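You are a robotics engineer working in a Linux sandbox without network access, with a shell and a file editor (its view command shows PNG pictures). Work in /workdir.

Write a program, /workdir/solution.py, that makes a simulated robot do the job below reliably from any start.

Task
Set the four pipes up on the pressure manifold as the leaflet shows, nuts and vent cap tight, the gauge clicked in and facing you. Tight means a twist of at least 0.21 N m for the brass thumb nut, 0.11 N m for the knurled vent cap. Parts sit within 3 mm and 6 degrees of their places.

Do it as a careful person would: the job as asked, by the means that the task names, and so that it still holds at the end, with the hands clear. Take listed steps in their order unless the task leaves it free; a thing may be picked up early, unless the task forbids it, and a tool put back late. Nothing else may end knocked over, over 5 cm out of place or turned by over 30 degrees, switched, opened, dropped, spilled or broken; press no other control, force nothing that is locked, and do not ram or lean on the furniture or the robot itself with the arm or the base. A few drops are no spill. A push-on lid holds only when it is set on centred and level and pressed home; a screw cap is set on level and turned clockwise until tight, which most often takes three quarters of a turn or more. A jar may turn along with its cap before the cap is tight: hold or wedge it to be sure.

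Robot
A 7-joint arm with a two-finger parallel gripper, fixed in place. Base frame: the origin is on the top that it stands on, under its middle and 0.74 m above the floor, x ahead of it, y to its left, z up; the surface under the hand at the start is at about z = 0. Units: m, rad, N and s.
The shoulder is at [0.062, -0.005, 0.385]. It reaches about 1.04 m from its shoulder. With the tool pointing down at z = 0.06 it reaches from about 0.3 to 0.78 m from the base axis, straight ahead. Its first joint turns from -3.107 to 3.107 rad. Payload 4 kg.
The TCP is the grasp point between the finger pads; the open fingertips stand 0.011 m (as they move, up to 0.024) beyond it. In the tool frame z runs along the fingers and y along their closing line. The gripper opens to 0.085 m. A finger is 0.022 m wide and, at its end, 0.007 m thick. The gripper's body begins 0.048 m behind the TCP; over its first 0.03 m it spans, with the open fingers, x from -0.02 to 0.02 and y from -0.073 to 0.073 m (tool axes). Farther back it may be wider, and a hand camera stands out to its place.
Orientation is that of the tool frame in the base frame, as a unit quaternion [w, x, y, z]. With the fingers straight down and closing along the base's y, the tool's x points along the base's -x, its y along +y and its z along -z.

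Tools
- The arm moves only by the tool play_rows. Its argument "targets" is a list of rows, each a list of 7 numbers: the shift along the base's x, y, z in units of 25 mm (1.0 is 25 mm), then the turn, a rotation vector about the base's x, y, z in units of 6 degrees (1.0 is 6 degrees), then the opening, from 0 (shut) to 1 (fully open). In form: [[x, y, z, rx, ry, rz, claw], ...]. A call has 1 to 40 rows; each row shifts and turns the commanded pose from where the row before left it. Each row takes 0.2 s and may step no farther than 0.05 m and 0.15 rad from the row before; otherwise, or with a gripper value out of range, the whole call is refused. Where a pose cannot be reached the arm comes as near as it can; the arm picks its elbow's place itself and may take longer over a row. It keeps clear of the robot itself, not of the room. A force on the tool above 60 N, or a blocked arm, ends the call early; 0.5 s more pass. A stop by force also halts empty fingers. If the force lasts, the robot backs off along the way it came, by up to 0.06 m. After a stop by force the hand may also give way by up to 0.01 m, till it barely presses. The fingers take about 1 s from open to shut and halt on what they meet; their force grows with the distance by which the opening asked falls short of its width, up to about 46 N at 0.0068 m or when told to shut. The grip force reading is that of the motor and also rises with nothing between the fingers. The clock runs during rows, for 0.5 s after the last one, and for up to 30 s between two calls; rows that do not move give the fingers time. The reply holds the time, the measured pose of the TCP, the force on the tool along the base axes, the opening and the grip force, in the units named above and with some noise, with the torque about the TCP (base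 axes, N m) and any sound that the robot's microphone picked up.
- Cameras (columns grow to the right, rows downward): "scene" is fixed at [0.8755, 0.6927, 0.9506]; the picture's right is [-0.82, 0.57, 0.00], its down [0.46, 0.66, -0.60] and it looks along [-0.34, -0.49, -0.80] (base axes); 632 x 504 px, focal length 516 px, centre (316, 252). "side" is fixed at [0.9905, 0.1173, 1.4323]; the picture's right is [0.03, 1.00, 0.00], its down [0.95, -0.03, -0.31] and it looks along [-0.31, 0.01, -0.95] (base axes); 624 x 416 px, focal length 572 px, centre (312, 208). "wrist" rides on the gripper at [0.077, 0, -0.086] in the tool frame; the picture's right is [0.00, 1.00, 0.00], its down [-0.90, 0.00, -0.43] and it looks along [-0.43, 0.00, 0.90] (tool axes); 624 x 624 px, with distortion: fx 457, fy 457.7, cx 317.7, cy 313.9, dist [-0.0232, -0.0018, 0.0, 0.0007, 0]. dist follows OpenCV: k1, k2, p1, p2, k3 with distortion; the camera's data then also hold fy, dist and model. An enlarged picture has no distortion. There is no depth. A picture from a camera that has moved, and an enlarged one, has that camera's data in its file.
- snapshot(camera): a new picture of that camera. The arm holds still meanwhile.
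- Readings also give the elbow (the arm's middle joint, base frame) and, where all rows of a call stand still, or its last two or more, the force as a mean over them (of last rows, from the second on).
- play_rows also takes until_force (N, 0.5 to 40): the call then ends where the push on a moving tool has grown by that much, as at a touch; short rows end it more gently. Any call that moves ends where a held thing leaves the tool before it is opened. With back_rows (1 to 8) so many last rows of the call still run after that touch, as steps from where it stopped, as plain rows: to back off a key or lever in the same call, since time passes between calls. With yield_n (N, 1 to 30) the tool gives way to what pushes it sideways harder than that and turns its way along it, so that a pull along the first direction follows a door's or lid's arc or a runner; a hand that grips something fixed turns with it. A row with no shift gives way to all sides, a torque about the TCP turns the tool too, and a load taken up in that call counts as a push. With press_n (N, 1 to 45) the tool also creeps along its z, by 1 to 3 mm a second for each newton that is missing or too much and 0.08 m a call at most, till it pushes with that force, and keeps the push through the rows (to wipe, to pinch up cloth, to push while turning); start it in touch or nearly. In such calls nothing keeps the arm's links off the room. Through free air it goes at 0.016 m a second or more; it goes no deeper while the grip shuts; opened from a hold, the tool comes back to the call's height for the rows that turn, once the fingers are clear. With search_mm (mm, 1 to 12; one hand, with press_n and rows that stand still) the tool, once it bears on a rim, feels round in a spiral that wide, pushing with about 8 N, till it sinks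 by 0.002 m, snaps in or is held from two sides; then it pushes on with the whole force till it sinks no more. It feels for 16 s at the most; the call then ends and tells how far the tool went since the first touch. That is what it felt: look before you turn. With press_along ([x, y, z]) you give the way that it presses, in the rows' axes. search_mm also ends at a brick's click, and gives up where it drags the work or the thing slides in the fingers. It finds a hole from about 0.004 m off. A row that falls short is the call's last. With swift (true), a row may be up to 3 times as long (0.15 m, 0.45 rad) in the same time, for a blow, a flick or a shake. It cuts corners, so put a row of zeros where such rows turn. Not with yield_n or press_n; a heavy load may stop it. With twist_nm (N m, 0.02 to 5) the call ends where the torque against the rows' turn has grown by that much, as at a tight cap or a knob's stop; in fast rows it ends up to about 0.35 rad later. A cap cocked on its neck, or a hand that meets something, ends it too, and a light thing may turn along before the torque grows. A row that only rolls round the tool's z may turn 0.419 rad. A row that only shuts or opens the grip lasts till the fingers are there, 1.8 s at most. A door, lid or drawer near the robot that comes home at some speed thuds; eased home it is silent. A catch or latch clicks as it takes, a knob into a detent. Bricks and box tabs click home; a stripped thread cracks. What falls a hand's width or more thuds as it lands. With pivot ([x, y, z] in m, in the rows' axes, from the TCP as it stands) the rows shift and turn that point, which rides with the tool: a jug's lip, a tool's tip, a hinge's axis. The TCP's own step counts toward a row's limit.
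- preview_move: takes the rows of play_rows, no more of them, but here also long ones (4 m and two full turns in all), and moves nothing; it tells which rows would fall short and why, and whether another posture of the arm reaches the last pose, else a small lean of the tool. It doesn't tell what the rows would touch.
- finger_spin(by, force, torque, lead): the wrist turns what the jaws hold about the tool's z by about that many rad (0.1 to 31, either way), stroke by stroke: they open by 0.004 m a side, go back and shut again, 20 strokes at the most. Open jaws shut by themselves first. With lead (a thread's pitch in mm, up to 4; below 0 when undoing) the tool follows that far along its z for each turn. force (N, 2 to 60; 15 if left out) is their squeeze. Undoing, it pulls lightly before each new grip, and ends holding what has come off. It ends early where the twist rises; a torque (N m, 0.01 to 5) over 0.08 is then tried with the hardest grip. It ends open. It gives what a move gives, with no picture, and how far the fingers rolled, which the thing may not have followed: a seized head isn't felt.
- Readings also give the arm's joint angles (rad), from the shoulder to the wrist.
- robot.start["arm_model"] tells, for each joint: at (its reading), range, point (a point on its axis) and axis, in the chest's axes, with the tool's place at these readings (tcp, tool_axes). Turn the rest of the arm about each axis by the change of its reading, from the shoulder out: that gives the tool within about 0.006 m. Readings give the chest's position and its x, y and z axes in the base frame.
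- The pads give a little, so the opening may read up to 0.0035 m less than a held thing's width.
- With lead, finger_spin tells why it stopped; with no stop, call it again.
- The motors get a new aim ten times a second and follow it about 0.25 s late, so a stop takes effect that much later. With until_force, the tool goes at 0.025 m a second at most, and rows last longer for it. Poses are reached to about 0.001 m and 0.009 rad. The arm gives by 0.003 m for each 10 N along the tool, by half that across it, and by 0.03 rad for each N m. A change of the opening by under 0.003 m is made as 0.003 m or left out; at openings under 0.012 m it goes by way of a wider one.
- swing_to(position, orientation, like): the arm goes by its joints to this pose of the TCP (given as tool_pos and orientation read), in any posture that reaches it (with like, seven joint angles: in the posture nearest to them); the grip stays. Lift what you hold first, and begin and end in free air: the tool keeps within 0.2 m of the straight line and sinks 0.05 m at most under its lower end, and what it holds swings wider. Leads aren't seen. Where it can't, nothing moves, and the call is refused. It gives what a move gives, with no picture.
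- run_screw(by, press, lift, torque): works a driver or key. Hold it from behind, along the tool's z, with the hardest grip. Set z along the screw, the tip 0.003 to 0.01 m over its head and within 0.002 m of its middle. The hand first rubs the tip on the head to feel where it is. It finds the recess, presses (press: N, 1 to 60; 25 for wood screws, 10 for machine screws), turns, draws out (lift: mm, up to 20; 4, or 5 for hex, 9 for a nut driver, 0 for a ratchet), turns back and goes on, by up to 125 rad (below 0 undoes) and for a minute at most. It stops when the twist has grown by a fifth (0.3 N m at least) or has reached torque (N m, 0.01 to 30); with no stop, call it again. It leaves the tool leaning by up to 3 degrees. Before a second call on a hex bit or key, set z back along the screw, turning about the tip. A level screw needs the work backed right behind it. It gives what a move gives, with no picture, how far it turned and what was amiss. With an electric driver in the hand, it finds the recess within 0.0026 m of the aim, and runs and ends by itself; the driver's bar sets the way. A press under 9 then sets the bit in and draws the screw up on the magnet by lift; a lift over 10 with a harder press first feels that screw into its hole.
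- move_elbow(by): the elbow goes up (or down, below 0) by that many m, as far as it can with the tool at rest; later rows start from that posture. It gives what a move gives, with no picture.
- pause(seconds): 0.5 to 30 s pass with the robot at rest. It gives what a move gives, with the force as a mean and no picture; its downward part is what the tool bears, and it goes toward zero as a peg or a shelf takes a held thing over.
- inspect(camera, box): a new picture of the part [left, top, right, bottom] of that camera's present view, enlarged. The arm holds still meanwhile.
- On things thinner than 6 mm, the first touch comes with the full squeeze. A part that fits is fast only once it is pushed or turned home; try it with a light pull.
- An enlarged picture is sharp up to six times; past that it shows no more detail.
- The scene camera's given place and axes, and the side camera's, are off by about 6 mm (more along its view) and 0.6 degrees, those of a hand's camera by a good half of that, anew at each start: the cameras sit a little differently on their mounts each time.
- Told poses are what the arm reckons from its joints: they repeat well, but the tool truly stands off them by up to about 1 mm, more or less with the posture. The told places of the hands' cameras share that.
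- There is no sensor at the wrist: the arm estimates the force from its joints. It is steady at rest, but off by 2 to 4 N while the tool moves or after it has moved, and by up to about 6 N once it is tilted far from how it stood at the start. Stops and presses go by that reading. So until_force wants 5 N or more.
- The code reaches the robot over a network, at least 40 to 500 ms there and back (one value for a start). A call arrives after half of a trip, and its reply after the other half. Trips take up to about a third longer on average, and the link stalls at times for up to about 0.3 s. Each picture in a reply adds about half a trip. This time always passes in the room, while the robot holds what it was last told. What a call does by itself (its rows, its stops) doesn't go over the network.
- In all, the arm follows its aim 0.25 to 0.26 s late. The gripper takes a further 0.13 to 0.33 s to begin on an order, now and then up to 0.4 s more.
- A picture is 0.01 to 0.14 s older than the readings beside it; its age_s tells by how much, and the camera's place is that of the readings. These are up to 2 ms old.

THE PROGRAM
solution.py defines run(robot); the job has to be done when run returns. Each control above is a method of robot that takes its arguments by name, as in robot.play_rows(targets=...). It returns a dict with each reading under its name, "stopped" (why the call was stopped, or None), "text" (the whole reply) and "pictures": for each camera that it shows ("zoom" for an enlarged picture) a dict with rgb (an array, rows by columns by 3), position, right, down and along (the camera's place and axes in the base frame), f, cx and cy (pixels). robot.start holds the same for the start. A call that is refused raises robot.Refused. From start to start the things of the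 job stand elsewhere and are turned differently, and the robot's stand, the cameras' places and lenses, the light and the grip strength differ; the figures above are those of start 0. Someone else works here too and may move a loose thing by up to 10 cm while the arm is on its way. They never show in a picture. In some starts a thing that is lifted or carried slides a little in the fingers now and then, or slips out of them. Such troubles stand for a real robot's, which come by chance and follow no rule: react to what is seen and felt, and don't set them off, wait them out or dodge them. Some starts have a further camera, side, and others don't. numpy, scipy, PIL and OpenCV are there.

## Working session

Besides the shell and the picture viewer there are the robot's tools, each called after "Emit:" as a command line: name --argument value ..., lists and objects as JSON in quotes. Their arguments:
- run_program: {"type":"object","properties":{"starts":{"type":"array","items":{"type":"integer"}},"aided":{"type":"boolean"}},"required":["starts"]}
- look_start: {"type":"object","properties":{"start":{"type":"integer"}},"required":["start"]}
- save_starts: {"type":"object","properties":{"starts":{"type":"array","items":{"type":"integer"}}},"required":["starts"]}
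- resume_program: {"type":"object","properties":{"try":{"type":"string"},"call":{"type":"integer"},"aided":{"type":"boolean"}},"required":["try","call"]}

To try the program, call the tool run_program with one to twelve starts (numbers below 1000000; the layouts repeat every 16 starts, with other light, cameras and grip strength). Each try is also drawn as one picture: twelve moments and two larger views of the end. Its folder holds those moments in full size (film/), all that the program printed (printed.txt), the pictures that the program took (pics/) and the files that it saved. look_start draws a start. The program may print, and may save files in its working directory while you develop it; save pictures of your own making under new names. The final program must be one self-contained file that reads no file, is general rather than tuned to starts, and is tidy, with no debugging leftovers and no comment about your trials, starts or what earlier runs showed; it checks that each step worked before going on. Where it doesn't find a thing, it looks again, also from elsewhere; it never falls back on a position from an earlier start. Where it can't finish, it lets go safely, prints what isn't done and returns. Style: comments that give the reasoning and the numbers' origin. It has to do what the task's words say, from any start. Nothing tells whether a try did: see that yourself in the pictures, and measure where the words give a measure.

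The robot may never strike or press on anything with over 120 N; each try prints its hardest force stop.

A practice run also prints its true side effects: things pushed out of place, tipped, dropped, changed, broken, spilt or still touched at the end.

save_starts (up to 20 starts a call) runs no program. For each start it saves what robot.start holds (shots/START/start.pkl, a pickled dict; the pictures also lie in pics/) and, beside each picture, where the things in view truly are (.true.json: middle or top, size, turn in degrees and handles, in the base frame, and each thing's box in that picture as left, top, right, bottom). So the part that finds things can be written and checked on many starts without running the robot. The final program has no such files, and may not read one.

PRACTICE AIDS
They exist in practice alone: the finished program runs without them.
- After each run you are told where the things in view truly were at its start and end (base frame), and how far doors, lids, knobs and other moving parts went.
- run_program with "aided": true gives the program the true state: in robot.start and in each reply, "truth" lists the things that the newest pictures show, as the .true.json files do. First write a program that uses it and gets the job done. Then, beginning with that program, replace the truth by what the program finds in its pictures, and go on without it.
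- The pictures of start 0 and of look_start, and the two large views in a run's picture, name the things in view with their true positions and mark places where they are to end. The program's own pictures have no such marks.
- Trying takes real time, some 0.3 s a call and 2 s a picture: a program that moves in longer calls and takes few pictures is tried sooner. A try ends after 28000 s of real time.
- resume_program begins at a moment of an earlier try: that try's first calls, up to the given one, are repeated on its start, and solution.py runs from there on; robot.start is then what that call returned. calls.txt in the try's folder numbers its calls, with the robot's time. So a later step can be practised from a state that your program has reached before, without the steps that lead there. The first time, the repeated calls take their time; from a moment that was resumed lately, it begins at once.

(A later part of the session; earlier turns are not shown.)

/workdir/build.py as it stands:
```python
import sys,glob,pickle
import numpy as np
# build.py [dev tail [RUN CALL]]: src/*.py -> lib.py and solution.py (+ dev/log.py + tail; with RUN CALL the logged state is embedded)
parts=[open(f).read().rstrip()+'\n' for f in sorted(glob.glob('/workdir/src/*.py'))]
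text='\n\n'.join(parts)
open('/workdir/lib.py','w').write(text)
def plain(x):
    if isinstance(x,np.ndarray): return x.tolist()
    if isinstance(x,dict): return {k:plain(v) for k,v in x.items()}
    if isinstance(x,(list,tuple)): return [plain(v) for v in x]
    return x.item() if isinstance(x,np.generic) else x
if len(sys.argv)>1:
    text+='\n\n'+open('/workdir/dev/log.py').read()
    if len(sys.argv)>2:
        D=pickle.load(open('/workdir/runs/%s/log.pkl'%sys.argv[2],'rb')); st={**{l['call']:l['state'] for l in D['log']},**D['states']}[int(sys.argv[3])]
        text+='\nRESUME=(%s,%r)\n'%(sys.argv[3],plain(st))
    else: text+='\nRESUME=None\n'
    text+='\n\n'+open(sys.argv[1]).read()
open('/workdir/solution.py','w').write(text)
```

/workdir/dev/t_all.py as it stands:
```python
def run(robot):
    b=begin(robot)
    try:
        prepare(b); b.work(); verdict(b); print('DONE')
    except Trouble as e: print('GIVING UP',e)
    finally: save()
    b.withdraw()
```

Emit:
resume_program --try "047_start71" --call 352 --aided true

```text
start 71: the program ran to its end; ended at 712 s after 74 calls; force stops 0; side effects: none; picture: runs/052_start71/film.png
truly, at the start (base frame, m): pressure manifold middle [0.49, 0.05, 0.077], turned 90.0 degrees; flat gasket middle [0.605, -0.185, 0.022], turned 90.0 degrees; blue test pipe middle [0.674, -0.368, 0.045], turned -54.0 degrees; brass stopper middle [0.5, -0.406, 0.019], turned 178.0 degrees; flat gasket middle [0.535, -0.185, 0.022], turned 90.0 degrees; green test pipe middle [0.509, -0.12, 0.045], turned -107.0 degrees; brass stopper middle [0.535, -0.26, 0.028], turned 90.0 degrees; flat gasket middle [0.465, -0.185, 0.022], turned 90.0 degrees; black test pipe middle [0.642, 0.084, 0.045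], turned 120.0 degrees; brass stopper middle [0.463, -0.276, 0.028], turned 169.0 degrees; flat gasket middle [0.395, -0.185, 0.022], turned 90.0 degrees; yellow test pipe middle [0.619, -0.069, 0.045], turned -89.0 degrees; brass stopper middle [0.445, -0.449, 0.02], turned -108.0 degrees; clamp yoke middle [0.528, 0.301, 0.025], turned -176.0 degrees; brass thumb nut middle [0.633, 0.369, 0.016], turned -137.0 degrees; brass thumb nut middle [0.521, 0.364, 0.016], turned -117.0 degrees
truly, at the end (base frame, m): pressure manifold middle [0.49, 0.05, 0.077], turned 90.0 degrees; flat gasket middle [0.466, 0.025, 0.023], turned 84.0 degrees; blue test pipe middle [0.674, -0.368, 0.045], turned -54.0 degrees; brass stopper middle [0.5, -0.406, 0.019], turned 177.0 degrees; flat gasket middle [0.527, -0.198, 0.022], turned 92.0 degrees; green test pipe middle [0.509, -0.12, 0.045], turned -107.0 degrees; brass stopper middle [0.53, -0.273, 0.028], turned 92.0 degrees; flat gasket middle [0.466, 0.075, 0.023], turned 42.0 degrees; black test pipe middle [0.642, 0.084, 0.045], turned 120.0 degrees; brass stopper middle [0.459, -0.292, 0.028], turned 171.0 degrees; flat gasket middle [0.466, -0.025, 0.023], turned 95.0 degrees; yellow test pipe middle [0.619, -0.069, 0.045], turned -89.0 degrees; brass stopper middle [0.445, -0.449, 0.02], turned -108.0 degrees; clamp yoke middle [0.528, 0.301, 0.025], turned -176.0 degrees; brass thumb nut middle [0.633, 0.369, 0.016], turned -137.0 degrees; brass thumb nut middle [0.521, 0.364, 0.016], turned -117.0 degrees
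```

```bash
cd /workdir; grep -v "^.35. .*TRUTH" runs/052_start71/dev.txt
```

```text
[362 609s]   track manifold [0.8, 0.8] 0.05 sup 0.63
[371 623s]   track manifold [0.1, -0.1] -0.03 sup 0.64
[371 623s] examined gasket [450.1, 72.1, 39.5] tilt 91.6 err [0.1, -0.9, 0.5] tilt 90
[371 623s]   plan gasket None
[371 623s]   plan gasket None
[377 640s]   TRUTH new place flat gasket [403.0, 88.0, 2.0] tilt 0
[378 642s]   pushed, opening 0.0
[386 650s]   track manifold [-0.1, -0.1] -0.02 sup 0.62
[395 662s]   track manifold [0.2, -0.0] 0.04 sup 0.67
[395 662s] examined gasket [402.4, 87.4, 2.1] tilt 0.2 err [-0.6, -0.6, 0.1] tilt 0
[395 662s]   plan gasket lean 30 gap 7.0 > lean 30 goal
[406 683s]   in hand gasket w 5.6 moved [0.5, -0.1, -0.5] [0.2, -0.3, -0.1] sup 0.81
[410 690s]   in hand gasket w 5.6 moved [-0.2, 0.1, -0.3] [0.1, 0.7, -0.0] sup 0.77
[411 690s]   track manifold [-0.8, -0.5] -0.09 sup 0.59
[420 703s]   hanging [0.7, 0.5] tilt 0.5 err [-1.0, -0.5, -0.1] tilt 0
[420 703s] == gasket on port 3 (real 173 cpu 9 rss 179)
[426 712s]   track manifold [0.6, 0.4] 0.09 sup 0.55
[426 712s] reviewed; undone []
```

```bash
cd /workdir; cp -r src dbg/src_053; python build.py dev/t_all.py; python -c "import solution"; rm -f dev.txt
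```

```text
(no output)
```

Emit:
run_program --starts '[81,82,83,84,85,86,87,88,89,90,92,95]'

```text
start 81: the program ran to its end; ended at 2102 s after 1204 calls; force stops 0; side effects: none; picture: runs/053_start81/film.png
truly, at the start (base frame, m): pressure manifold middle [0.511, 0.041, 0.077], turned 88.0 degrees; flat gasket middle [0.605, -0.185, 0.022], turned 90.0 degrees; blue test pipe middle [0.625, -0.437, 0.045], turned 78.0 degrees; brass stopper middle [0.453, -0.371, 0.028], turned 86.0 degrees; flat gasket middle [0.535, -0.185, 0.022], turned 90.0 degrees; green test pipe middle [0.672, -0.322, 0.045], turned 95.0 degrees; brass stopper middle [0.535, -0.26, 0.028], turned 90.0 degrees; flat gasket middle [0.465, -0.185, 0.022], turned 90.0 degrees; black test pipe middle [0.411, -0.249, 0.053], turned -177.0 degrees; brass stopper middle [0.465, -0.26, 0.028], turned 90.0 degrees; flat gasket middle [0.395, -0.185, 0.022], turned 90.0 degrees; yellow test pipe middle [0.507, -0.33, 0.053], turned 113.0 degrees; brass stopper middle [0.489, -0.427, 0.02], turned 70.0 degrees; clamp yoke middle [0.5, 0.295, 0.025], turned 180.0 degrees; brass thumb nut middle [0.619, 0.1, 0.008], turned -43.0 degrees; brass thumb nut middle [0.506, 0.352, 0.016], turned -33.0 degrees
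truly, at the end (base frame, m): pressure manifold middle [0.51, 0.041, 0.077], turned 88.0 degrees; flat gasket middle [0.485, -0.033, 0.023], turned 68.0 degrees; blue test pipe middle [0.484, -0.033, 0.07], turned 38.0 degrees; brass stopper middle [0.488, 0.067, 0.122], turned -112.0 degrees; flat gasket middle [0.485, 0.017, 0.023], turned -25.0 degrees; green test pipe middle [0.486, 0.017, 0.07], turned 47.0 degrees; brass stopper middle [0.484, -0.033, 0.122], turned 61.0 degrees; flat gasket middle [0.487, 0.067, 0.023], turned -82.0 degrees; black test pipe middle [0.487, 0.067, 0.07], turned -63.0 degrees; brass stopper middle [0.486, 0.017, 0.122], turned -156.0 degrees; flat gasket middle [0.488, 0.117, 0.023], turned 169.0 degrees; yellow test pipe middle [0.489, 0.117, 0.07], turned -157.0 degrees; brass stopper middle [0.489, 0.117, 0.122], turned -172.0 degrees; clamp yoke middle [0.487, 0.042, 0.134], turned -92.0 degrees; brass thumb nut middle [0.483, -0.076, 0.147], turned -145.0 degrees; brass thumb nut middle [0.49, 0.16, 0.147], turned -63.0 degrees
[1203] DONE

start 82: the program ran to its end; ended at 2200 s after 1174 calls; force stops 1, the hardest at 60 N; side effects: none; picture: runs/053_start82/film.png
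truly, at the start (base frame, m): pressure manifold middle [0.523, 0.17, 0.077], turned 135.0 degrees; flat gasket middle [0.771, 0.085, 0.022], turned 135.0 degrees; blue test pipe middle [0.848, 0.053, 0.053], turned -16.0 degrees; brass stopper middle [0.722, 0.203, 0.02], turned 117.0 degrees; flat gasket middle [0.721, 0.036, 0.022], turned 135.0 degrees; green test pipe middle [0.947, -0.126, 0.045], turned 154.0 degrees; brass stopper middle [0.774, -0.017, 0.028], turned 135.0 degrees; flat gasket middle [0.672, -0.014, 0.022], turned 135.0 degrees; black test pipe middle [0.646, 0.265, 0.045], turned -41.0 degrees; brass stopper middle [0.747, -0.081, 0.028], turned 48.0 degrees; flat gasket middle [0.622, -0.063, 0.022], turned 135.0 degrees; yellow test pipe middle [0.752, -0.254, 0.045], turned 140.0 degrees; brass stopper middle [0.85, -0.226, 0.02], turned -167.0 degrees; clamp yoke middle [0.347, 0.359, 0.025], turned -135.0 degrees; brass thumb nut middle [0.514, 0.324, 0.008], turned -20.0 degrees; brass thumb nut middle [0.297, 0.446, 0.017], turned -171.0 degrees
truly, at the end (base frame, m): pressure manifold middle [0.523, 0.17, 0.077], turned 135.0 degrees; flat gasket middle [0.524, 0.135, 0.023], turned 139.0 degrees; blue test pipe middle [0.56, 0.1, 0.07], turned -65.0 degrees; brass stopper middle [0.56, 0.1, 0.122], turned 84.0 degrees; flat gasket middle [0.453, 0.206, 0.023], turned -145.0 degrees; green test pipe middle [0.524, 0.136, 0.07], turned 86.0 degrees; brass stopper middle [0.453, 0.206, 0.122], turned 106.0 degrees; flat gasket middle [0.488, 0.171, 0.023], turned -39.0 degrees; black test pipe middle [0.489, 0.17, 0.07], turned -98.0 degrees; brass stopper middle [0.489, 0.17, 0.122], turned -8.0 degrees; flat gasket middle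 [0.56, 0.1, 0.023], turned 105.0 degrees; yellow test pipe middle [0.453, 0.206, 0.07], turned -66.0 degrees; brass stopper middle [0.524, 0.136, 0.122], turned 147.0 degrees; clamp yoke middle [0.506, 0.153, 0.134], turned 135.0 degrees; brass thumb nut middle [0.59, 0.069, 0.147], turned -120.0 degrees; brass thumb nut middle [0.423, 0.236, 0.147], turned -135.0 degrees
[1173] DONE

start 83: the program ran to its end; ended at 2561 s after 1534 calls; force stops 0; side effects: none; picture: runs/053_start83/film.png
truly, at the start (base frame, m): pressure manifold middle [0.53, 0.113, 0.077], turned 137.0 degrees; flat gasket middle [0.771, 0.014, 0.022], turned 135.0 degrees; blue test pipe middle [0.958, -0.115, 0.045], turned -52.0 degrees; brass stopper middle [0.695, -0.356, 0.02], turned -4.0 degrees; flat gasket middle [0.721, -0.035, 0.022], turned 135.0 degrees; green test pipe middle [0.932, -0.169, 0.045], turned -9.0 degrees; brass stopper middle [0.774, -0.088, 0.028], turned 135.0 degrees; flat gasket middle [0.672, -0.085, 0.022], turned 135.0 degrees; black test pipe middle [0.721, 0.089, 0.045], turned -149.0 degrees; brass stopper middle [0.725, -0.138, 0.028], turned 135.0 degrees; flat gasket middle [0.622, -0.134, 0.022], turned 135.0 degrees; yellow test pipe middle [0.797, -0.343, 0.045], turned -37.0 degrees; brass stopper middle [0.623, 0.151, 0.02], turned 46.0 degrees; clamp yoke middle [0.358, 0.288, 0.025], turned -133.0 degrees; brass thumb nut middle [0.375, 0.482, 0.012], turned 68.0 degrees; brass thumb nut middle [0.3, 0.398, 0.016], turned 175.0 degrees
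truly, at the end (base frame, m): pressure manifold middle [0.529, 0.113, 0.077], turned 137.0 degrees; flat gasket middle [0.568, 0.045, 0.023], turned -76.0 degrees; blue test pipe middle [0.568, 0.045, 0.07], turned -118.0 degrees; brass stopper middle [0.568, 0.045, 0.122], turned -18.0 degrees; flat gasket middle [0.495, 0.113, 0.023], turned 173.0 degrees; green test pipe middle [0.531, 0.079, 0.07], turned -71.0 degrees; brass stopper middle [0.495, 0.113, 0.122], turned 80.0 degrees; flat gasket middle [0.458, 0.147, 0.023], turned -140.0 degrees; black test pipe middle [0.494, 0.113, 0.07], turned 177.0 degrees; brass stopper middle [0.458, 0.147, 0.122], turned 155.0 degrees; flat gasket middle [0.531, 0.079, 0.023], turned 122.0 degrees; yellow test pipe middle [0.458, 0.147, 0.07], turned 112.0 degrees; brass stopper middle [0.531, 0.079, 0.122], turned 58.0 degrees; clamp yoke middle [0.513, 0.096, 0.134], turned 137.0 degrees; brass thumb nut middle [0.599, 0.015, 0.147], turned -11.0 degrees; brass thumb nut middle [0.427, 0.176, 0.147], turned 99.0 degrees
[307] gasket on port 3: the arm stopped: stopped in row 6: the held thing left the tool; the commanded pose is now the measured one; try
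[689] stopper on port 2: the arm stopped: stopped in row 5: the held thing left the tool; the commanded pose is now the measured one; tr
[718] stopper on port 2: the arm stopped: stopped in row 9: the held thing left the tool; the commanded pose is now the measured one; tr
[870] stopper on port 4: the arm stopped: stopped in row 11: the held thing left the tool; the commanded pose is now the measured one; t
[1459] gauge: the gauge met something on its way down; trying again.
[1473] gauge: the gauge needs a new grip; trying again.
[1533] DONE

start 84: the program ran to its end; ended at 2391 s after 1232 calls; force stops 0; side effects: none; picture: runs/053_start84/film.png
truly, at the start (base frame, m): pressure manifold middle [0.525, 0.227, 0.077], turned 87.0 degrees; flat gasket middle [0.605, -0.035, 0.022], turned 90.0 degrees; blue test pipe middle [0.359, -0.212, 0.053], turned 87.0 degrees; brass stopper middle [0.653, 0.18, 0.02], turned -59.0 degrees; flat gasket middle [0.535, -0.035, 0.022], turned 90.0 degrees; green test pipe middle [0.57, 0.042, 0.045], turned 158.0 degrees; brass stopper middle [0.516, -0.095, 0.028], turned -117.0 degrees; flat gasket middle [0.465, -0.035, 0.022], turned 90.0 degrees; black test pipe middle [0.56, -0.288, 0.045], turned -92.0 degrees; brass stopper middle [0.453, -0.158, 0.028], turned 109.0 degrees; flat gasket middle [0.395, -0.035, 0.022], turned 90.0 degrees; yellow test pipe middle [0.304, -0.23, 0.045], turned -174.0 degrees; brass stopper middle [0.41, -0.273, 0.016], turned -26.0 degrees; clamp yoke middle [0.5, 0.445, 0.025], turned -180.0 degrees; brass thumb nut middle [0.335, 0.534, 0.008], turned -131.0 degrees; brass thumb nut middle [0.54, 0.497, 0.016], turned -71.0 degrees
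truly, at the end (base frame, m): pressure manifold middle [0.525, 0.227, 0.077], turned 87.0 degrees; flat gasket middle [0.498, 0.153, 0.023], turned 102.0 degrees; blue test pipe middle [0.498, 0.153, 0.07], turned 68.0 degrees; brass stopper middle [0.501, 0.203, 0.122], turned 2.0 degrees; flat gasket middle [0.505, 0.303, 0.023], turned -106.0 degrees; green test pipe middle [0.5, 0.203, 0.07], turned -144.0 degrees; brass stopper middle [0.503, 0.253, 0.122], turned -58.0 degrees; flat gasket middle [0.502, 0.252, 0.023], turned -56.0 degrees; black test pipe middle [0.503, 0.253, 0.07], turned 2.0 degrees; brass stopper middle [0.505, 0.302, 0.122], turned -150.0 degrees; flat gasket middle [0.501, 0.203, 0.023], turned 129.0 degrees; yellow test pipe middle [0.505, 0.302, 0.07], turned -68.0 degrees; brass stopper middle [0.498, 0.153, 0.122], turned -160.0 degrees; clamp yoke middle [0.501, 0.227, 0.134], turned -93.0 degrees; brass thumb nut middle [0.496, 0.11, 0.147], turned -172.0 degrees; brass thumb nut middle [0.506, 0.346, 0.147], turned -123.0 degrees
[1231] DONE

start 85: the program ran to its end; ended at 2118 s after 1183 calls; force stops 0; side effects: none; picture: runs/053_start85/film.png
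truly, at the start (base frame, m): pressure manifold middle [0.518, 0.199, 0.077], turned 131.0 degrees; flat gasket middle [0.771, 0.085, 0.022], turned 135.0 degrees; blue test pipe middle [0.63, 0.249, 0.045], turned -146.0 degrees; brass stopper middle [0.919, -0.17, 0.02], turned -35.0 degrees; flat gasket middle [0.721, 0.036, 0.022], turned 135.0 degrees; green test pipe middle [0.95, -0.118, 0.045], turned 58.0 degrees; brass stopper middle [0.774, -0.017, 0.028], turned 135.0 degrees; flat gasket middle [0.672, -0.014, 0.022], turned 135.0 degrees; black test pipe middle [0.68, -0.257, 0.015], turned 135.0 degrees; brass stopper middle [0.724, -0.096, 0.028], turned 173.0 degrees; flat gasket middle [0.622, -0.063, 0.022], turned 135.0 degrees; yellow test pipe middle [0.817, -0.239, 0.045], turned -116.0 degrees; brass stopper middle [0.636, -0.206, 0.02], turned -40.0 degrees; clamp yoke middle [0.339, 0.359, 0.025], turned -139.0 degrees; brass thumb nut middle [0.39, 0.19, 0.008], turned 40.0 degrees; brass thumb nut middle [0.307, 0.456, 0.016], turned 131.0 degrees
truly, at the end (base frame, m): pressure manifold middle [0.518, 0.198, 0.077], turned 131.0 degrees; flat gasket middle [0.55, 0.126, 0.023], turned 126.0 degrees; blue test pipe middle [0.55, 0.126, 0.07], turned 158.0 degrees; brass stopper middle [0.451, 0.24, 0.122], turned 76.0 degrees; flat gasket middle [0.45, 0.239, 0.023], turned -172.0 degrees; green test pipe middle [0.517, 0.164, 0.07], turned 109.0 degrees; brass stopper middle [0.484, 0.201, 0.122], turned 101.0 degrees; flat gasket middle [0.484, 0.202, 0.023], turned -100.0 degrees; black test pipe middle [0.483, 0.201, 0.07], turned 147.0 degrees; brass stopper middle [0.517, 0.164, 0.122], turned 140.0 degrees; flat gasket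 middle [0.516, 0.164, 0.023], turned 99.0 degrees; yellow test pipe middle [0.451, 0.24, 0.07], turned 34.0 degrees; brass stopper middle [0.55, 0.127, 0.122], turned -35.0 degrees; clamp yoke middle [0.501, 0.183, 0.134], turned 131.0 degrees; brass thumb nut middle [0.577, 0.094, 0.147], turned 24.0 degrees; brass thumb nut middle [0.422, 0.271, 0.147], turned 170.0 degrees
[1182] DONE

start 86: the program ran to its end; ended at 2373 s after 1303 calls; force stops 0; side effects: none; picture: runs/053_start86/film.png
truly, at the start (base frame, m): pressure manifold middle [0.484, 0.042, 0.077], turned 131.0 degrees; flat gasket middle [0.709, -0.054, 0.022], turned 136.0 degrees; blue test pipe middle [0.568, -0.338, 0.045], turned 21.0 degrees; brass stopper middle [0.763, -0.106, 0.028], turned 136.0 degrees; flat gasket middle [0.661, -0.105, 0.022], turned 136.0 degrees; green test pipe middle [0.623, -0.436, 0.045], turned 152.0 degrees; brass stopper middle [0.715, -0.156, 0.028], turned 136.0 degrees; flat gasket middle [0.612, -0.155, 0.022], turned 136.0 degrees; black test pipe middle [0.633, -0.315, 0.053], turned 36.0 degrees; brass stopper middle [0.672, -0.196, 0.028], turned -76.0 degrees; flat gasket middle [0.564, -0.206, 0.022], turned 136.0 degrees; yellow test pipe middle [0.622, 0.054, 0.045], turned -128.0 degrees; brass stopper middle [0.901, -0.223, 0.02], turned -102.0 degrees; clamp yoke middle [0.286, 0.228, 0.025], turned -133.0 degrees; brass thumb nut middle [0.459, 0.234, 0.008], turned 112.0 degrees; brass thumb nut middle [0.243, 0.321, 0.016], turned 137.0 degrees
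truly, at the end (base frame, m): pressure manifold middle [0.484, 0.042, 0.077], turned 131.0 degrees; flat gasket middle [0.482, 0.007, 0.023], turned 144.0 degrees; blue test pipe middle [0.516, -0.03, 0.07], turned 25.0 degrees; brass stopper middle [0.482, 0.007, 0.122], turned 96.0 degrees; flat gasket middle [0.45, 0.045, 0.023], turned 176.0 degrees; green test pipe middle [0.482, 0.007, 0.07], turned 162.0 degrees; brass stopper middle [0.449, 0.045, 0.122], turned 86.0 degrees; flat gasket middle [0.416, 0.083, 0.023], turned -172.0 degrees; black test pipe middle [0.45, 0.045, 0.07], turned 46.0 degrees; brass stopper middle [0.416, 0.083, 0.122], turned -97.0 degrees; flat gasket middle [0.515, -0.03, 0.023], turned 49.0 degrees; yellow test pipe middle [0.416, 0.083, 0.07], turned -172.0 degrees; brass stopper middle [0.515, -0.03, 0.122], turned -172.0 degrees; clamp yoke middle [0.466, 0.026, 0.134], turned 131.0 degrees; brass thumb nut middle [0.544, -0.063, 0.147], turned 13.0 degrees; brass thumb nut middle [0.388, 0.115, 0.147], turned 89.0 degrees
[313] gasket on port 3: the arm stopped: stopped in row 4: the held thing left the tool; the commanded pose is now the measured one; try
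[1157] gauge: the arm stopped: stopped in row 5: the held thing left the tool; the commanded pose is now the measured one; trying again.
[1187] gauge: the arm doesn't reach; trying again.
[1233] gauge: the gauge met something on its way down; trying again.
[1245] gauge: the gauge needs a new grip; trying again.
[1302] DONE

start 87: the program ran to its end; ended at 2106 s after 1272 calls; force stops 0; side effects: none; picture: runs/053_start87/film.png
truly, at the start (base frame, m): pressure manifold middle [0.49, 0.05, 0.077], turned 90.0 degrees; flat gasket middle [0.605, -0.185, 0.022], turned 90.0 degrees; blue test pipe middle [0.674, -0.368, 0.045], turned -54.0 degrees; brass stopper middle [0.5, -0.406, 0.019], turned 178.0 degrees; flat gasket middle [0.535, -0.185, 0.022], turned 90.0 degrees; green test pipe middle [0.509, -0.12, 0.045], turned -107.0 degrees; brass stopper middle [0.535, -0.26, 0.028], turned 90.0 degrees; flat gasket middle [0.465, -0.185, 0.022], turned 90.0 degrees; black test pipe middle [0.642, 0.084, 0.045], turned 120.0 degrees; brass stopper middle [0.463, -0.276, 0.028], turned 169.0 degrees; flat gasket middle [0.395, -0.185, 0.022], turned 90.0 degrees; yellow test pipe middle [0.619, -0.069, 0.045], turned -89.0 degrees; brass stopper middle [0.445, -0.449, 0.02], turned -108.0 degrees; clamp yoke middle [0.528, 0.301, 0.025], turned -176.0 degrees; brass thumb nut middle [0.633, 0.369, 0.016], turned -137.0 degrees; brass thumb nut middle [0.521, 0.364, 0.016], turned -117.0 degrees
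truly, at the end (base frame, m): pressure manifold middle [0.49, 0.05, 0.077], turned 90.0 degrees; flat gasket middle [0.466, -0.026, 0.023], turned 44.0 degrees; blue test pipe middle [0.466, -0.025, 0.07], turned -115.0 degrees; brass stopper middle [0.466, 0.125, 0.122], turned -89.0 degrees; flat gasket middle [0.467, 0.125, 0.023], turned -57.0 degrees; green test pipe middle [0.465, 0.025, 0.07], turned -22.0 degrees; brass stopper middle [0.466, -0.025, 0.122], turned 62.0 degrees; flat gasket middle [0.466, 0.075, 0.023], turned -61.0 degrees; black test pipe middle [0.466, 0.075, 0.07], turned -179.0 degrees; brass stopper middle [0.466, 0.025, 0.122], turned -74.0 degrees; flat gasket middle [0.466, 0.025, 0.023], turned 115.0 degrees; yellow test pipe middle [0.466, 0.124, 0.07], turned -11.0 degrees; brass stopper middle [0.466, 0.075, 0.122], turned 59.0 degrees; clamp yoke middle [0.466, 0.049, 0.134], turned -90.0 degrees; brass thumb nut middle [0.466, -0.068, 0.147], turned 63.0 degrees; brass thumb nut middle [0.466, 0.168, 0.147], turned -92.0 degrees
[232] gasket on port 2: the arm stopped: stopped in row 3: the force on the tool changed by as much as was asked; the commanded pose now
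[237] gasket on port 2: the arm stopped: stopped in row 3: the force on the tool changed by as much as was asked; the commanded pose now
[1271] DONE

start 88: the program ran to its end; ended at 2063 s after 1201 calls; force stops 0; side effects: none; picture: runs/053_start88/film.png
truly, at the start (base frame, m): pressure manifold middle [0.505, 0.278, 0.077], turned 88.0 degrees; flat gasket middle [0.605, 0.015, 0.022], turned 90.0 degrees; blue test pipe middle [0.671, -0.011, 0.045], turned 144.0 degrees; brass stopper middle [0.423, -0.267, 0.02], turned -73.0 degrees; flat gasket middle [0.535, 0.015, 0.022], turned 90.0 degrees; green test pipe middle [0.423, -0.156, 0.053], turned -126.0 degrees; brass stopper middle [0.535, -0.06, 0.028], turned 90.0 degrees; flat gasket middle [0.465, 0.015, 0.022], turned 90.0 degrees; black test pipe middle [0.608, -0.168, 0.053], turned -148.0 degrees; brass stopper middle [0.467, -0.095, 0.028], turned 32.0 degrees; flat gasket middle [0.395, 0.015, 0.022], turned 90.0 degrees; yellow test pipe middle [0.678, -0.116, 0.045], turned 27.0 degrees; brass stopper middle [0.552, 0.097, 0.02], turned 91.0 degrees; clamp yoke middle [0.501, 0.494, 0.025], turned -179.0 degrees; brass thumb nut middle [0.66, 0.258, 0.008], turned 56.0 degrees; brass thumb nut middle [0.539, 0.59, 0.016], turned 91.0 degrees
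truly, at the end (base frame, m): pressure manifold middle [0.505, 0.278, 0.077], turned 88.0 degrees; flat gasket middle [0.484, 0.354, 0.023], turned -90.0 degrees; blue test pipe middle [0.478, 0.204, 0.07], turned -148.0 degrees; brass stopper middle [0.479, 0.204, 0.122], turned 21.0 degrees; flat gasket middle [0.482, 0.304, 0.023], turned -115.0 degrees; green test pipe middle [0.48, 0.254, 0.07], turned -38.0 degrees; brass stopper middle [0.485, 0.354, 0.122], turned 179.0 degrees; flat gasket middle [0.48, 0.254, 0.023], turned 122.0 degrees; black test pipe middle [0.482, 0.304, 0.07], turned -60.0 degrees; brass stopper middle [0.482, 0.304, 0.122], turned 114.0 degrees; flat gasket middle [0.478, 0.204, 0.023], turned 130.0 degrees; yellow test pipe middle [0.484, 0.354, 0.07], turned 104.0 degrees; brass stopper middle [0.481, 0.254, 0.122], turned 105.0 degrees; clamp yoke middle [0.481, 0.279, 0.134], turned -93.0 degrees; brass thumb nut middle [0.476, 0.161, 0.147], turned -24.0 degrees; brass thumb nut middle [0.486, 0.397, 0.147], turned 89.0 degrees
[1200] DONE

start 89: the program ran to its end; ended at 2364 s after 1163 calls; force stops 0; side effects: none; picture: runs/053_start89/film.png
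truly, at the start (base frame, m): pressure manifold middle [0.511, -0.025, 0.077], turned 96.0 degrees; flat gasket middle [0.605, -0.285, 0.022], turned 90.0 degrees; blue test pipe middle [0.641, -0.396, 0.053], turned -123.0 degrees; brass stopper middle [0.629, -0.143, 0.02], turned 18.0 degrees; flat gasket middle [0.535, -0.285, 0.022], turned 90.0 degrees; green test pipe middle [0.481, -0.53, 0.045], turned -34.0 degrees; brass stopper middle [0.524, -0.368, 0.028], turned -32.0 degrees; flat gasket middle [0.465, -0.285, 0.022], turned 90.0 degrees; black test pipe middle [0.679, -0.3, 0.045], turned -176.0 degrees; brass stopper middle [0.454, -0.366, 0.028], turned 58.0 degrees; flat gasket middle [0.395, -0.285, 0.022], turned 90.0 degrees; yellow test pipe middle [0.355, -0.543, 0.045], turned 180.0 degrees; brass stopper middle [0.304, -0.392, 0.02], turned 136.0 degrees; clamp yoke middle [0.495, 0.199, 0.025], turned 178.0 degrees; brass thumb nut middle [0.492, 0.36, 0.016], turned -60.0 degrees; brass thumb nut middle [0.53, 0.255, 0.016], turned 51.0 degrees
truly, at the end (base frame, m): pressure manifold middle [0.511, -0.025, 0.077], turned 97.0 degrees; flat gasket middle [0.479, 0.048, 0.023], turned -96.0 degrees; blue test pipe middle [0.496, -0.101, 0.07], turned -177.0 degrees; brass stopper middle [0.496, -0.101, 0.122], turned -25.0 degrees; flat gasket middle [0.484, -0.003, 0.023], turned -171.0 degrees; green test pipe middle [0.49, -0.052, 0.07], turned -48.0 degrees; brass stopper middle [0.479, 0.047, 0.122], turned 89.0 degrees; flat gasket middle [0.49, -0.052, 0.023], turned -48.0 degrees; black test pipe middle [0.484, -0.002, 0.07], turned 143.0 degrees; brass stopper middle [0.484, -0.002, 0.122], turned 27.0 degrees; flat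 gasket middle [0.496, -0.102, 0.023], turned 96.0 degrees; yellow test pipe middle [0.479, 0.047, 0.07], turned 165.0 degrees; brass stopper middle [0.49, -0.053, 0.122], turned 125.0 degrees; clamp yoke middle [0.487, -0.027, 0.134], turned 96.0 degrees; brass thumb nut middle [0.5, -0.145, 0.147], turned 174.0 degrees; brass thumb nut middle [0.473, 0.09, 0.147], turned 23.0 degrees
[1162] DONE

start 90: the program ran to its end; ended at 2456 s after 1259 calls; force stops 0; side effects: none; picture: runs/053_start90/film.png
truly, at the start (base frame, m): pressure manifold middle [0.504, 0.065, 0.077], turned 94.0 degrees; flat gasket middle [0.605, -0.185, 0.022], turned 90.0 degrees; blue test pipe middle [0.357, -0.431, 0.045], turned 136.0 degrees; brass stopper middle [0.6, -0.465, 0.02], turned 165.0 degrees; flat gasket middle [0.535, -0.185, 0.022], turned 90.0 degrees; green test pipe middle [0.513, -0.41, 0.045], turned -93.0 degrees; brass stopper middle [0.535, -0.26, 0.028], turned 90.0 degrees; flat gasket middle [0.465, -0.185, 0.022], turned 90.0 degrees; black test pipe middle [0.423, -0.338, 0.053], turned 120.0 degrees; brass stopper middle [0.442, -0.248, 0.028], turned 110.0 degrees; flat gasket middle [0.395, -0.185, 0.022], turned 90.0 degrees; yellow test pipe middle [0.608, -0.057, 0.045], turned 125.0 degrees; brass stopper middle [0.687, -0.329, 0.02], turned 109.0 degrees; clamp yoke middle [0.53, 0.315, 0.025], turned -168.0 degrees; brass thumb nut middle [0.632, 0.033, 0.008], turned -169.0 degrees; brass thumb nut middle [0.549, 0.416, 0.016], turned 102.0 degrees
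truly, at the end (base frame, m): pressure manifold middle [0.504, 0.065, 0.077], turned 94.0 degrees; flat gasket middle [0.485, -0.011, 0.023], turned 47.0 degrees; blue test pipe middle [0.485, -0.011, 0.07], turned 135.0 degrees; brass stopper middle [0.482, 0.039, 0.122], turned -81.0 degrees; flat gasket middle [0.479, 0.089, 0.023], turned -101.0 degrees; green test pipe middle [0.482, 0.039, 0.07], turned 20.0 degrees; brass stopper middle [0.476, 0.138, 0.122], turned -163.0 degrees; flat gasket middle [0.475, 0.138, 0.023], turned 150.0 degrees; black test pipe middle [0.479, 0.089, 0.07], turned -125.0 degrees; brass stopper middle [0.479, 0.089, 0.122], turned -136.0 degrees; flat gasket middle [0.482, 0.039, 0.023], turned 115.0 degrees; yellow test pipe middle [0.476, 0.138, 0.07], turned -149.0 degrees; brass stopper middle [0.485, -0.01, 0.122], turned 83.0 degrees; clamp yoke middle [0.48, 0.063, 0.134], turned -87.0 degrees; brass thumb nut middle [0.488, -0.054, 0.147], turned 107.0 degrees; brass thumb nut middle [0.473, 0.182, 0.147], turned 93.0 degrees
[1145] gauge: the arm stopped: stopped in row 5: the held thing left the tool; the commanded pose is now the measured one; trying again.
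[1258] DONE

start 92: the program ran to its end; ended at 2181 s after 1197 calls; force stops 0; side effects: none; picture: runs/053_start92/film.png
truly, at the start (base frame, m): pressure manifold middle [0.504, 0.266, 0.077], turned 91.0 degrees; flat gasket middle [0.605, 0.015, 0.022], turned 90.0 degrees; blue test pipe middle [0.526, -0.253, 0.045], turned -65.0 degrees; brass stopper middle [0.614, 0.236, 0.02], turned 166.0 degrees; flat gasket middle [0.535, 0.015, 0.022], turned 90.0 degrees; green test pipe middle [0.463, -0.222, 0.045], turned -45.0 degrees; brass stopper middle [0.535, -0.06, 0.028], turned 90.0 degrees; flat gasket middle [0.465, 0.015, 0.022], turned 90.0 degrees; black test pipe middle [0.642, -0.133, 0.053], turned -17.0 degrees; brass stopper middle [0.464, -0.095, 0.028], turned -64.0 degrees; flat gasket middle [0.395, 0.015, 0.022], turned 90.0 degrees; yellow test pipe middle [0.601, -0.238, 0.045], turned -63.0 degrees; brass stopper middle [0.657, 0.117, 0.02], turned 35.0 degrees; clamp yoke middle [0.5, 0.501, 0.025], turned -179.0 degrees; brass thumb nut middle [0.55, 0.637, 0.016], turned -137.0 degrees; brass thumb nut middle [0.547, 0.563, 0.016], turned -119.0 degrees
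truly, at the end (base frame, m): pressure manifold middle [0.504, 0.266, 0.077], turned 91.0 degrees; flat gasket middle [0.481, 0.191, 0.023], turned 121.0 degrees; blue test pipe middle [0.481, 0.19, 0.07], turned 35.0 degrees; brass stopper middle [0.482, 0.191, 0.122], turned -161.0 degrees; flat gasket middle [0.478, 0.341, 0.023], turned -170.0 degrees; green test pipe middle [0.48, 0.241, 0.07], turned 68.0 degrees; brass stopper middle [0.478, 0.341, 0.122], turned -178.0 degrees; flat gasket middle [0.479, 0.291, 0.023], turned -74.0 degrees; black test pipe middle [0.479, 0.291, 0.07], turned 73.0 degrees; brass stopper middle [0.479, 0.291, 0.122], turned 1.0 degrees; flat gasket middle [0.48, 0.24, 0.023], turned 147.0 degrees; yellow test pipe middle [0.478, 0.341, 0.07], turned 40.0 degrees; brass stopper middle [0.48, 0.241, 0.122], turned 107.0 degrees; clamp yoke middle [0.48, 0.265, 0.134], turned -89.0 degrees; brass thumb nut middle [0.478, 0.384, 0.147], turned -87.0 degrees; brass thumb nut middle [0.482, 0.148, 0.147], turned 45.0 degrees
[1196] DONE

start 95: the program ran to its end; ended at 2216 s after 1242 calls; force stops 0; side effects: none; picture: runs/053_start95/film.png
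truly, at the start (base frame, m): pressure manifold middle [0.508, 0.245, 0.077], turned 89.0 degrees; flat gasket middle [0.605, 0.015, 0.022], turned 90.0 degrees; blue test pipe middle [0.68, -0.09, 0.045], turned 14.0 degrees; brass stopper middle [0.311, -0.109, 0.02], turned -146.0 degrees; flat gasket middle [0.535, 0.015, 0.022], turned 90.0 degrees; green test pipe middle [0.439, -0.051, 0.053], turned -1.0 degrees; brass stopper middle [0.546, -0.049, 0.028], turned 29.0 degrees; flat gasket middle [0.465, 0.015, 0.022], turned 90.0 degrees; black test pipe middle [0.462, -0.214, 0.045], turned 108.0 degrees; brass stopper middle [0.475, -0.107, 0.028], turned 104.0 degrees; flat gasket middle [0.395, 0.015, 0.022], turned 90.0 degrees; yellow test pipe middle [0.646, -0.211, 0.045], turned -168.0 degrees; brass stopper middle [0.636, 0.115, 0.02], turned -38.0 degrees; clamp yoke middle [0.5, 0.495, 0.025], turned 180.0 degrees; brass thumb nut middle [0.618, 0.298, 0.008], turned 168.0 degrees; brass thumb nut middle [0.539, 0.59, 0.016], turned 90.0 degrees
truly, at the end (base frame, m): pressure manifold middle [0.508, 0.245, 0.077], turned 89.0 degrees; flat gasket middle [0.483, 0.17, 0.023], turned 109.0 degrees; blue test pipe middle [0.483, 0.171, 0.07], turned 95.0 degrees; brass stopper middle [0.483, 0.171, 0.122], turned -88.0 degrees; flat gasket middle [0.486, 0.32, 0.023], turned 163.0 degrees; green test pipe middle [0.484, 0.221, 0.07], turned 88.0 degrees; brass stopper middle [0.486, 0.32, 0.122], turned 100.0 degrees; flat gasket middle [0.486, 0.27, 0.023], turned 126.0 degrees; black test pipe middle [0.485, 0.271, 0.07], turned -152.0 degrees; brass stopper middle [0.485, 0.271, 0.122], turned 177.0 degrees; flat gasket middle [0.484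, 0.221, 0.023], turned 72.0 degrees; yellow test pipe middle [0.486, 0.32, 0.07], turned -77.0 degrees; brass stopper middle [0.484, 0.221, 0.122], turned 32.0 degrees; clamp yoke middle [0.485, 0.246, 0.134], turned -92.0 degrees; brass thumb nut middle [0.481, 0.127, 0.147], turned 92.0 degrees; brass thumb nut middle [0.487, 0.363, 0.147], turned 82.0 degrees
[1134] gauge: the arm stopped: stopped in row 5: the held thing left the tool; the commanded pose is now the measured one; trying again.
[1241] DONE
```

```bash
cd /workdir; for r in runs/053_*; do echo "$r: $(grep -E 'confirm (cap|gauge)' $r/dev.txt | sed -E 's/.*confirm //; s/ sup.*//' | tail -2 | tr '\n' ';') snaps $(grep -c snap $r/dev.txt) thud $(grep -ci thud $r/dev.txt) other $(grep SOUND $r/dev.txt | grep -v -i -E 'snap|thud' | sed 's/.*SOUND//' | sort | uniq -c | tr '\n' ' ')"; done; grep -h "stroke" runs/053_start81/dev.txt | cut -c1-110; ls runs/053_start81 runs/053_start81/film
```

```text
runs/053_start81: cap aside 1.1 over -0.6 turned 0.1;gauge aside 0.2 over 0.1 turned 0.4; snaps 1 thud 0 other 
runs/053_start82: cap aside 1.2 over -0.6 turned 0.1;gauge aside 0.5 over 0.5 turned 0.1; snaps 1 thud 0 other 
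runs/053_start83: cap aside 1.0 over -0.6 turned 0.3;gauge aside 0.2 over -0.1 turned 0.5; snaps 1 thud 1 other 
runs/053_start84: cap aside 1.2 over -0.3 turned 0.3;gauge aside 0.3 over 0.1 turned 0.6; snaps 1 thud 0 other 
runs/053_start85: cap aside 1.0 over -0.7 turned 0.3;gauge aside 0.1 over -0.4 turned 0.2; snaps 1 thud 0 other 
runs/053_start86: cap aside 1.0 over -0.7 turned 0.1;gauge aside 0.4 over 0.1 turned 0.2; snaps 1 thud 0 other 
runs/053_start87: cap aside 1.0 over -0.8 turned 0.3;gauge aside 0.3 over 0.0 turned 0.4; snaps 1 thud 0 other 
runs/053_start88: cap aside 1.2 over -0.5 turned 0.1;gauge aside 0.2 over -0.1 turned 1.0; snaps 1 thud 0 other 
runs/053_start89: cap aside 1.1 over -0.7 turned 0.2;gauge aside 0.3 over 0.3 turned 0.2; snaps 1 thud 0 other 
runs/053_start90: cap aside 1.1 over -0.8 turned 0.1;gauge aside 0.6 over 0.0 turned 0.9; snaps 1 thud 0 other 
runs/053_start92: cap aside 1.2 over -0.5 turned 0.2;gauge aside 0.4 over 0.1 turned 0.6; snaps 1 thud 0 other 
runs/053_start95: cap aside 1.1 over -0.4 turned 0.2;gauge aside 0.3 over 0.0 turned 2.0; snaps 1 thud 0 other 
[899 1544s]    stroke 0.17 T [-0.02, 0.21, 0.16] F [2.6, 0.2, 0.4] w 28.8 z 168.7
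[903 1551s]    stroke 0.31 T [-0.05, 0.18, 0.1] F [2.7, 0.0, -1.0] w 29.1 z 168.7
[907 1558s]    stroke 0.54 T [0.02, 0.09, 0.21] F [0.8, -0.9, -0.1] w 29.1 z 168.4
[918 1571s]    stroke 0.13 T [-0.08, 0.12, 0.15] F [2.7, -0.6, -0.5] w 29.1 z 168.5
[922 1576s]    stroke 0.19 T [-0.07, 0.02, 0.22] F [0.6, 0.4, -0.6] w 29.1 z 168.7
[926 1582s]    stroke 0.18 T [-0.02, -0.14, 0.08] F [0.9, -0.4, -1.7] w 29.1 z 168.4
[950 1639s]    stroke 0.09 T [-0.4, 0.25, -0.06] F [2.1, 3.5, 0.1] w 29.1 z 169.3
[954 1651s]    stroke 1.75 T [-0.1, -0.15, -0.21] F [-1.3, 1.4, -1.1] w 29.1 z 168.0
[958 1660s]    stroke 0.24 T [0.04, 0.25, 0.07] F [2.6, 1.4, -1.1] w 28.8 z 168.8
[962 1666s]    stroke 0.24 T [0.11, 0.09, -0.3] F [0.7, 0.3, -0.6] w 28.8 z 168.8
[966 1672s]    stroke 0.34 T [-0.1, 0.19, -0.01] F [1.6, 1.9, -0.6] w 28.8 z 168.3
[1064 1882s]    stroke 0.6 T [-0.25, 0.11, 0.18] F [-0.3, 1.8, 0.4] w 27.2 z 54.7
[1068 1889s]    stroke 0.15 T [0.0, 0.16, 0.22] F [1.3, 1.6, 1.5] w 27.2 z 54.1
[1072 1895s]    stroke 0.21 T [-0.03, -0.02, 0.06] F [2.0, 0.9, 0.9] w 27.2 z 54.6
[1076 1900s]    stroke 0.17 T [-0.04, 0.39, -0.05] F [3.4, 1.8, 2.0] w 27.2 z 55.1
runs/053_start81:
calls.txt
dev.txt
film
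film.png
log.pkl
pics
printed.txt
solution.py

runs/053_start81/film:
00_0s.png
01_46s.png
02_98s.png
03_195s.png
04_313s.png
05_492s.png
06_765s.png
07_942s.png
08_1162s.png
09_1435s.png
10_1768s.png
11_2102s.png
```

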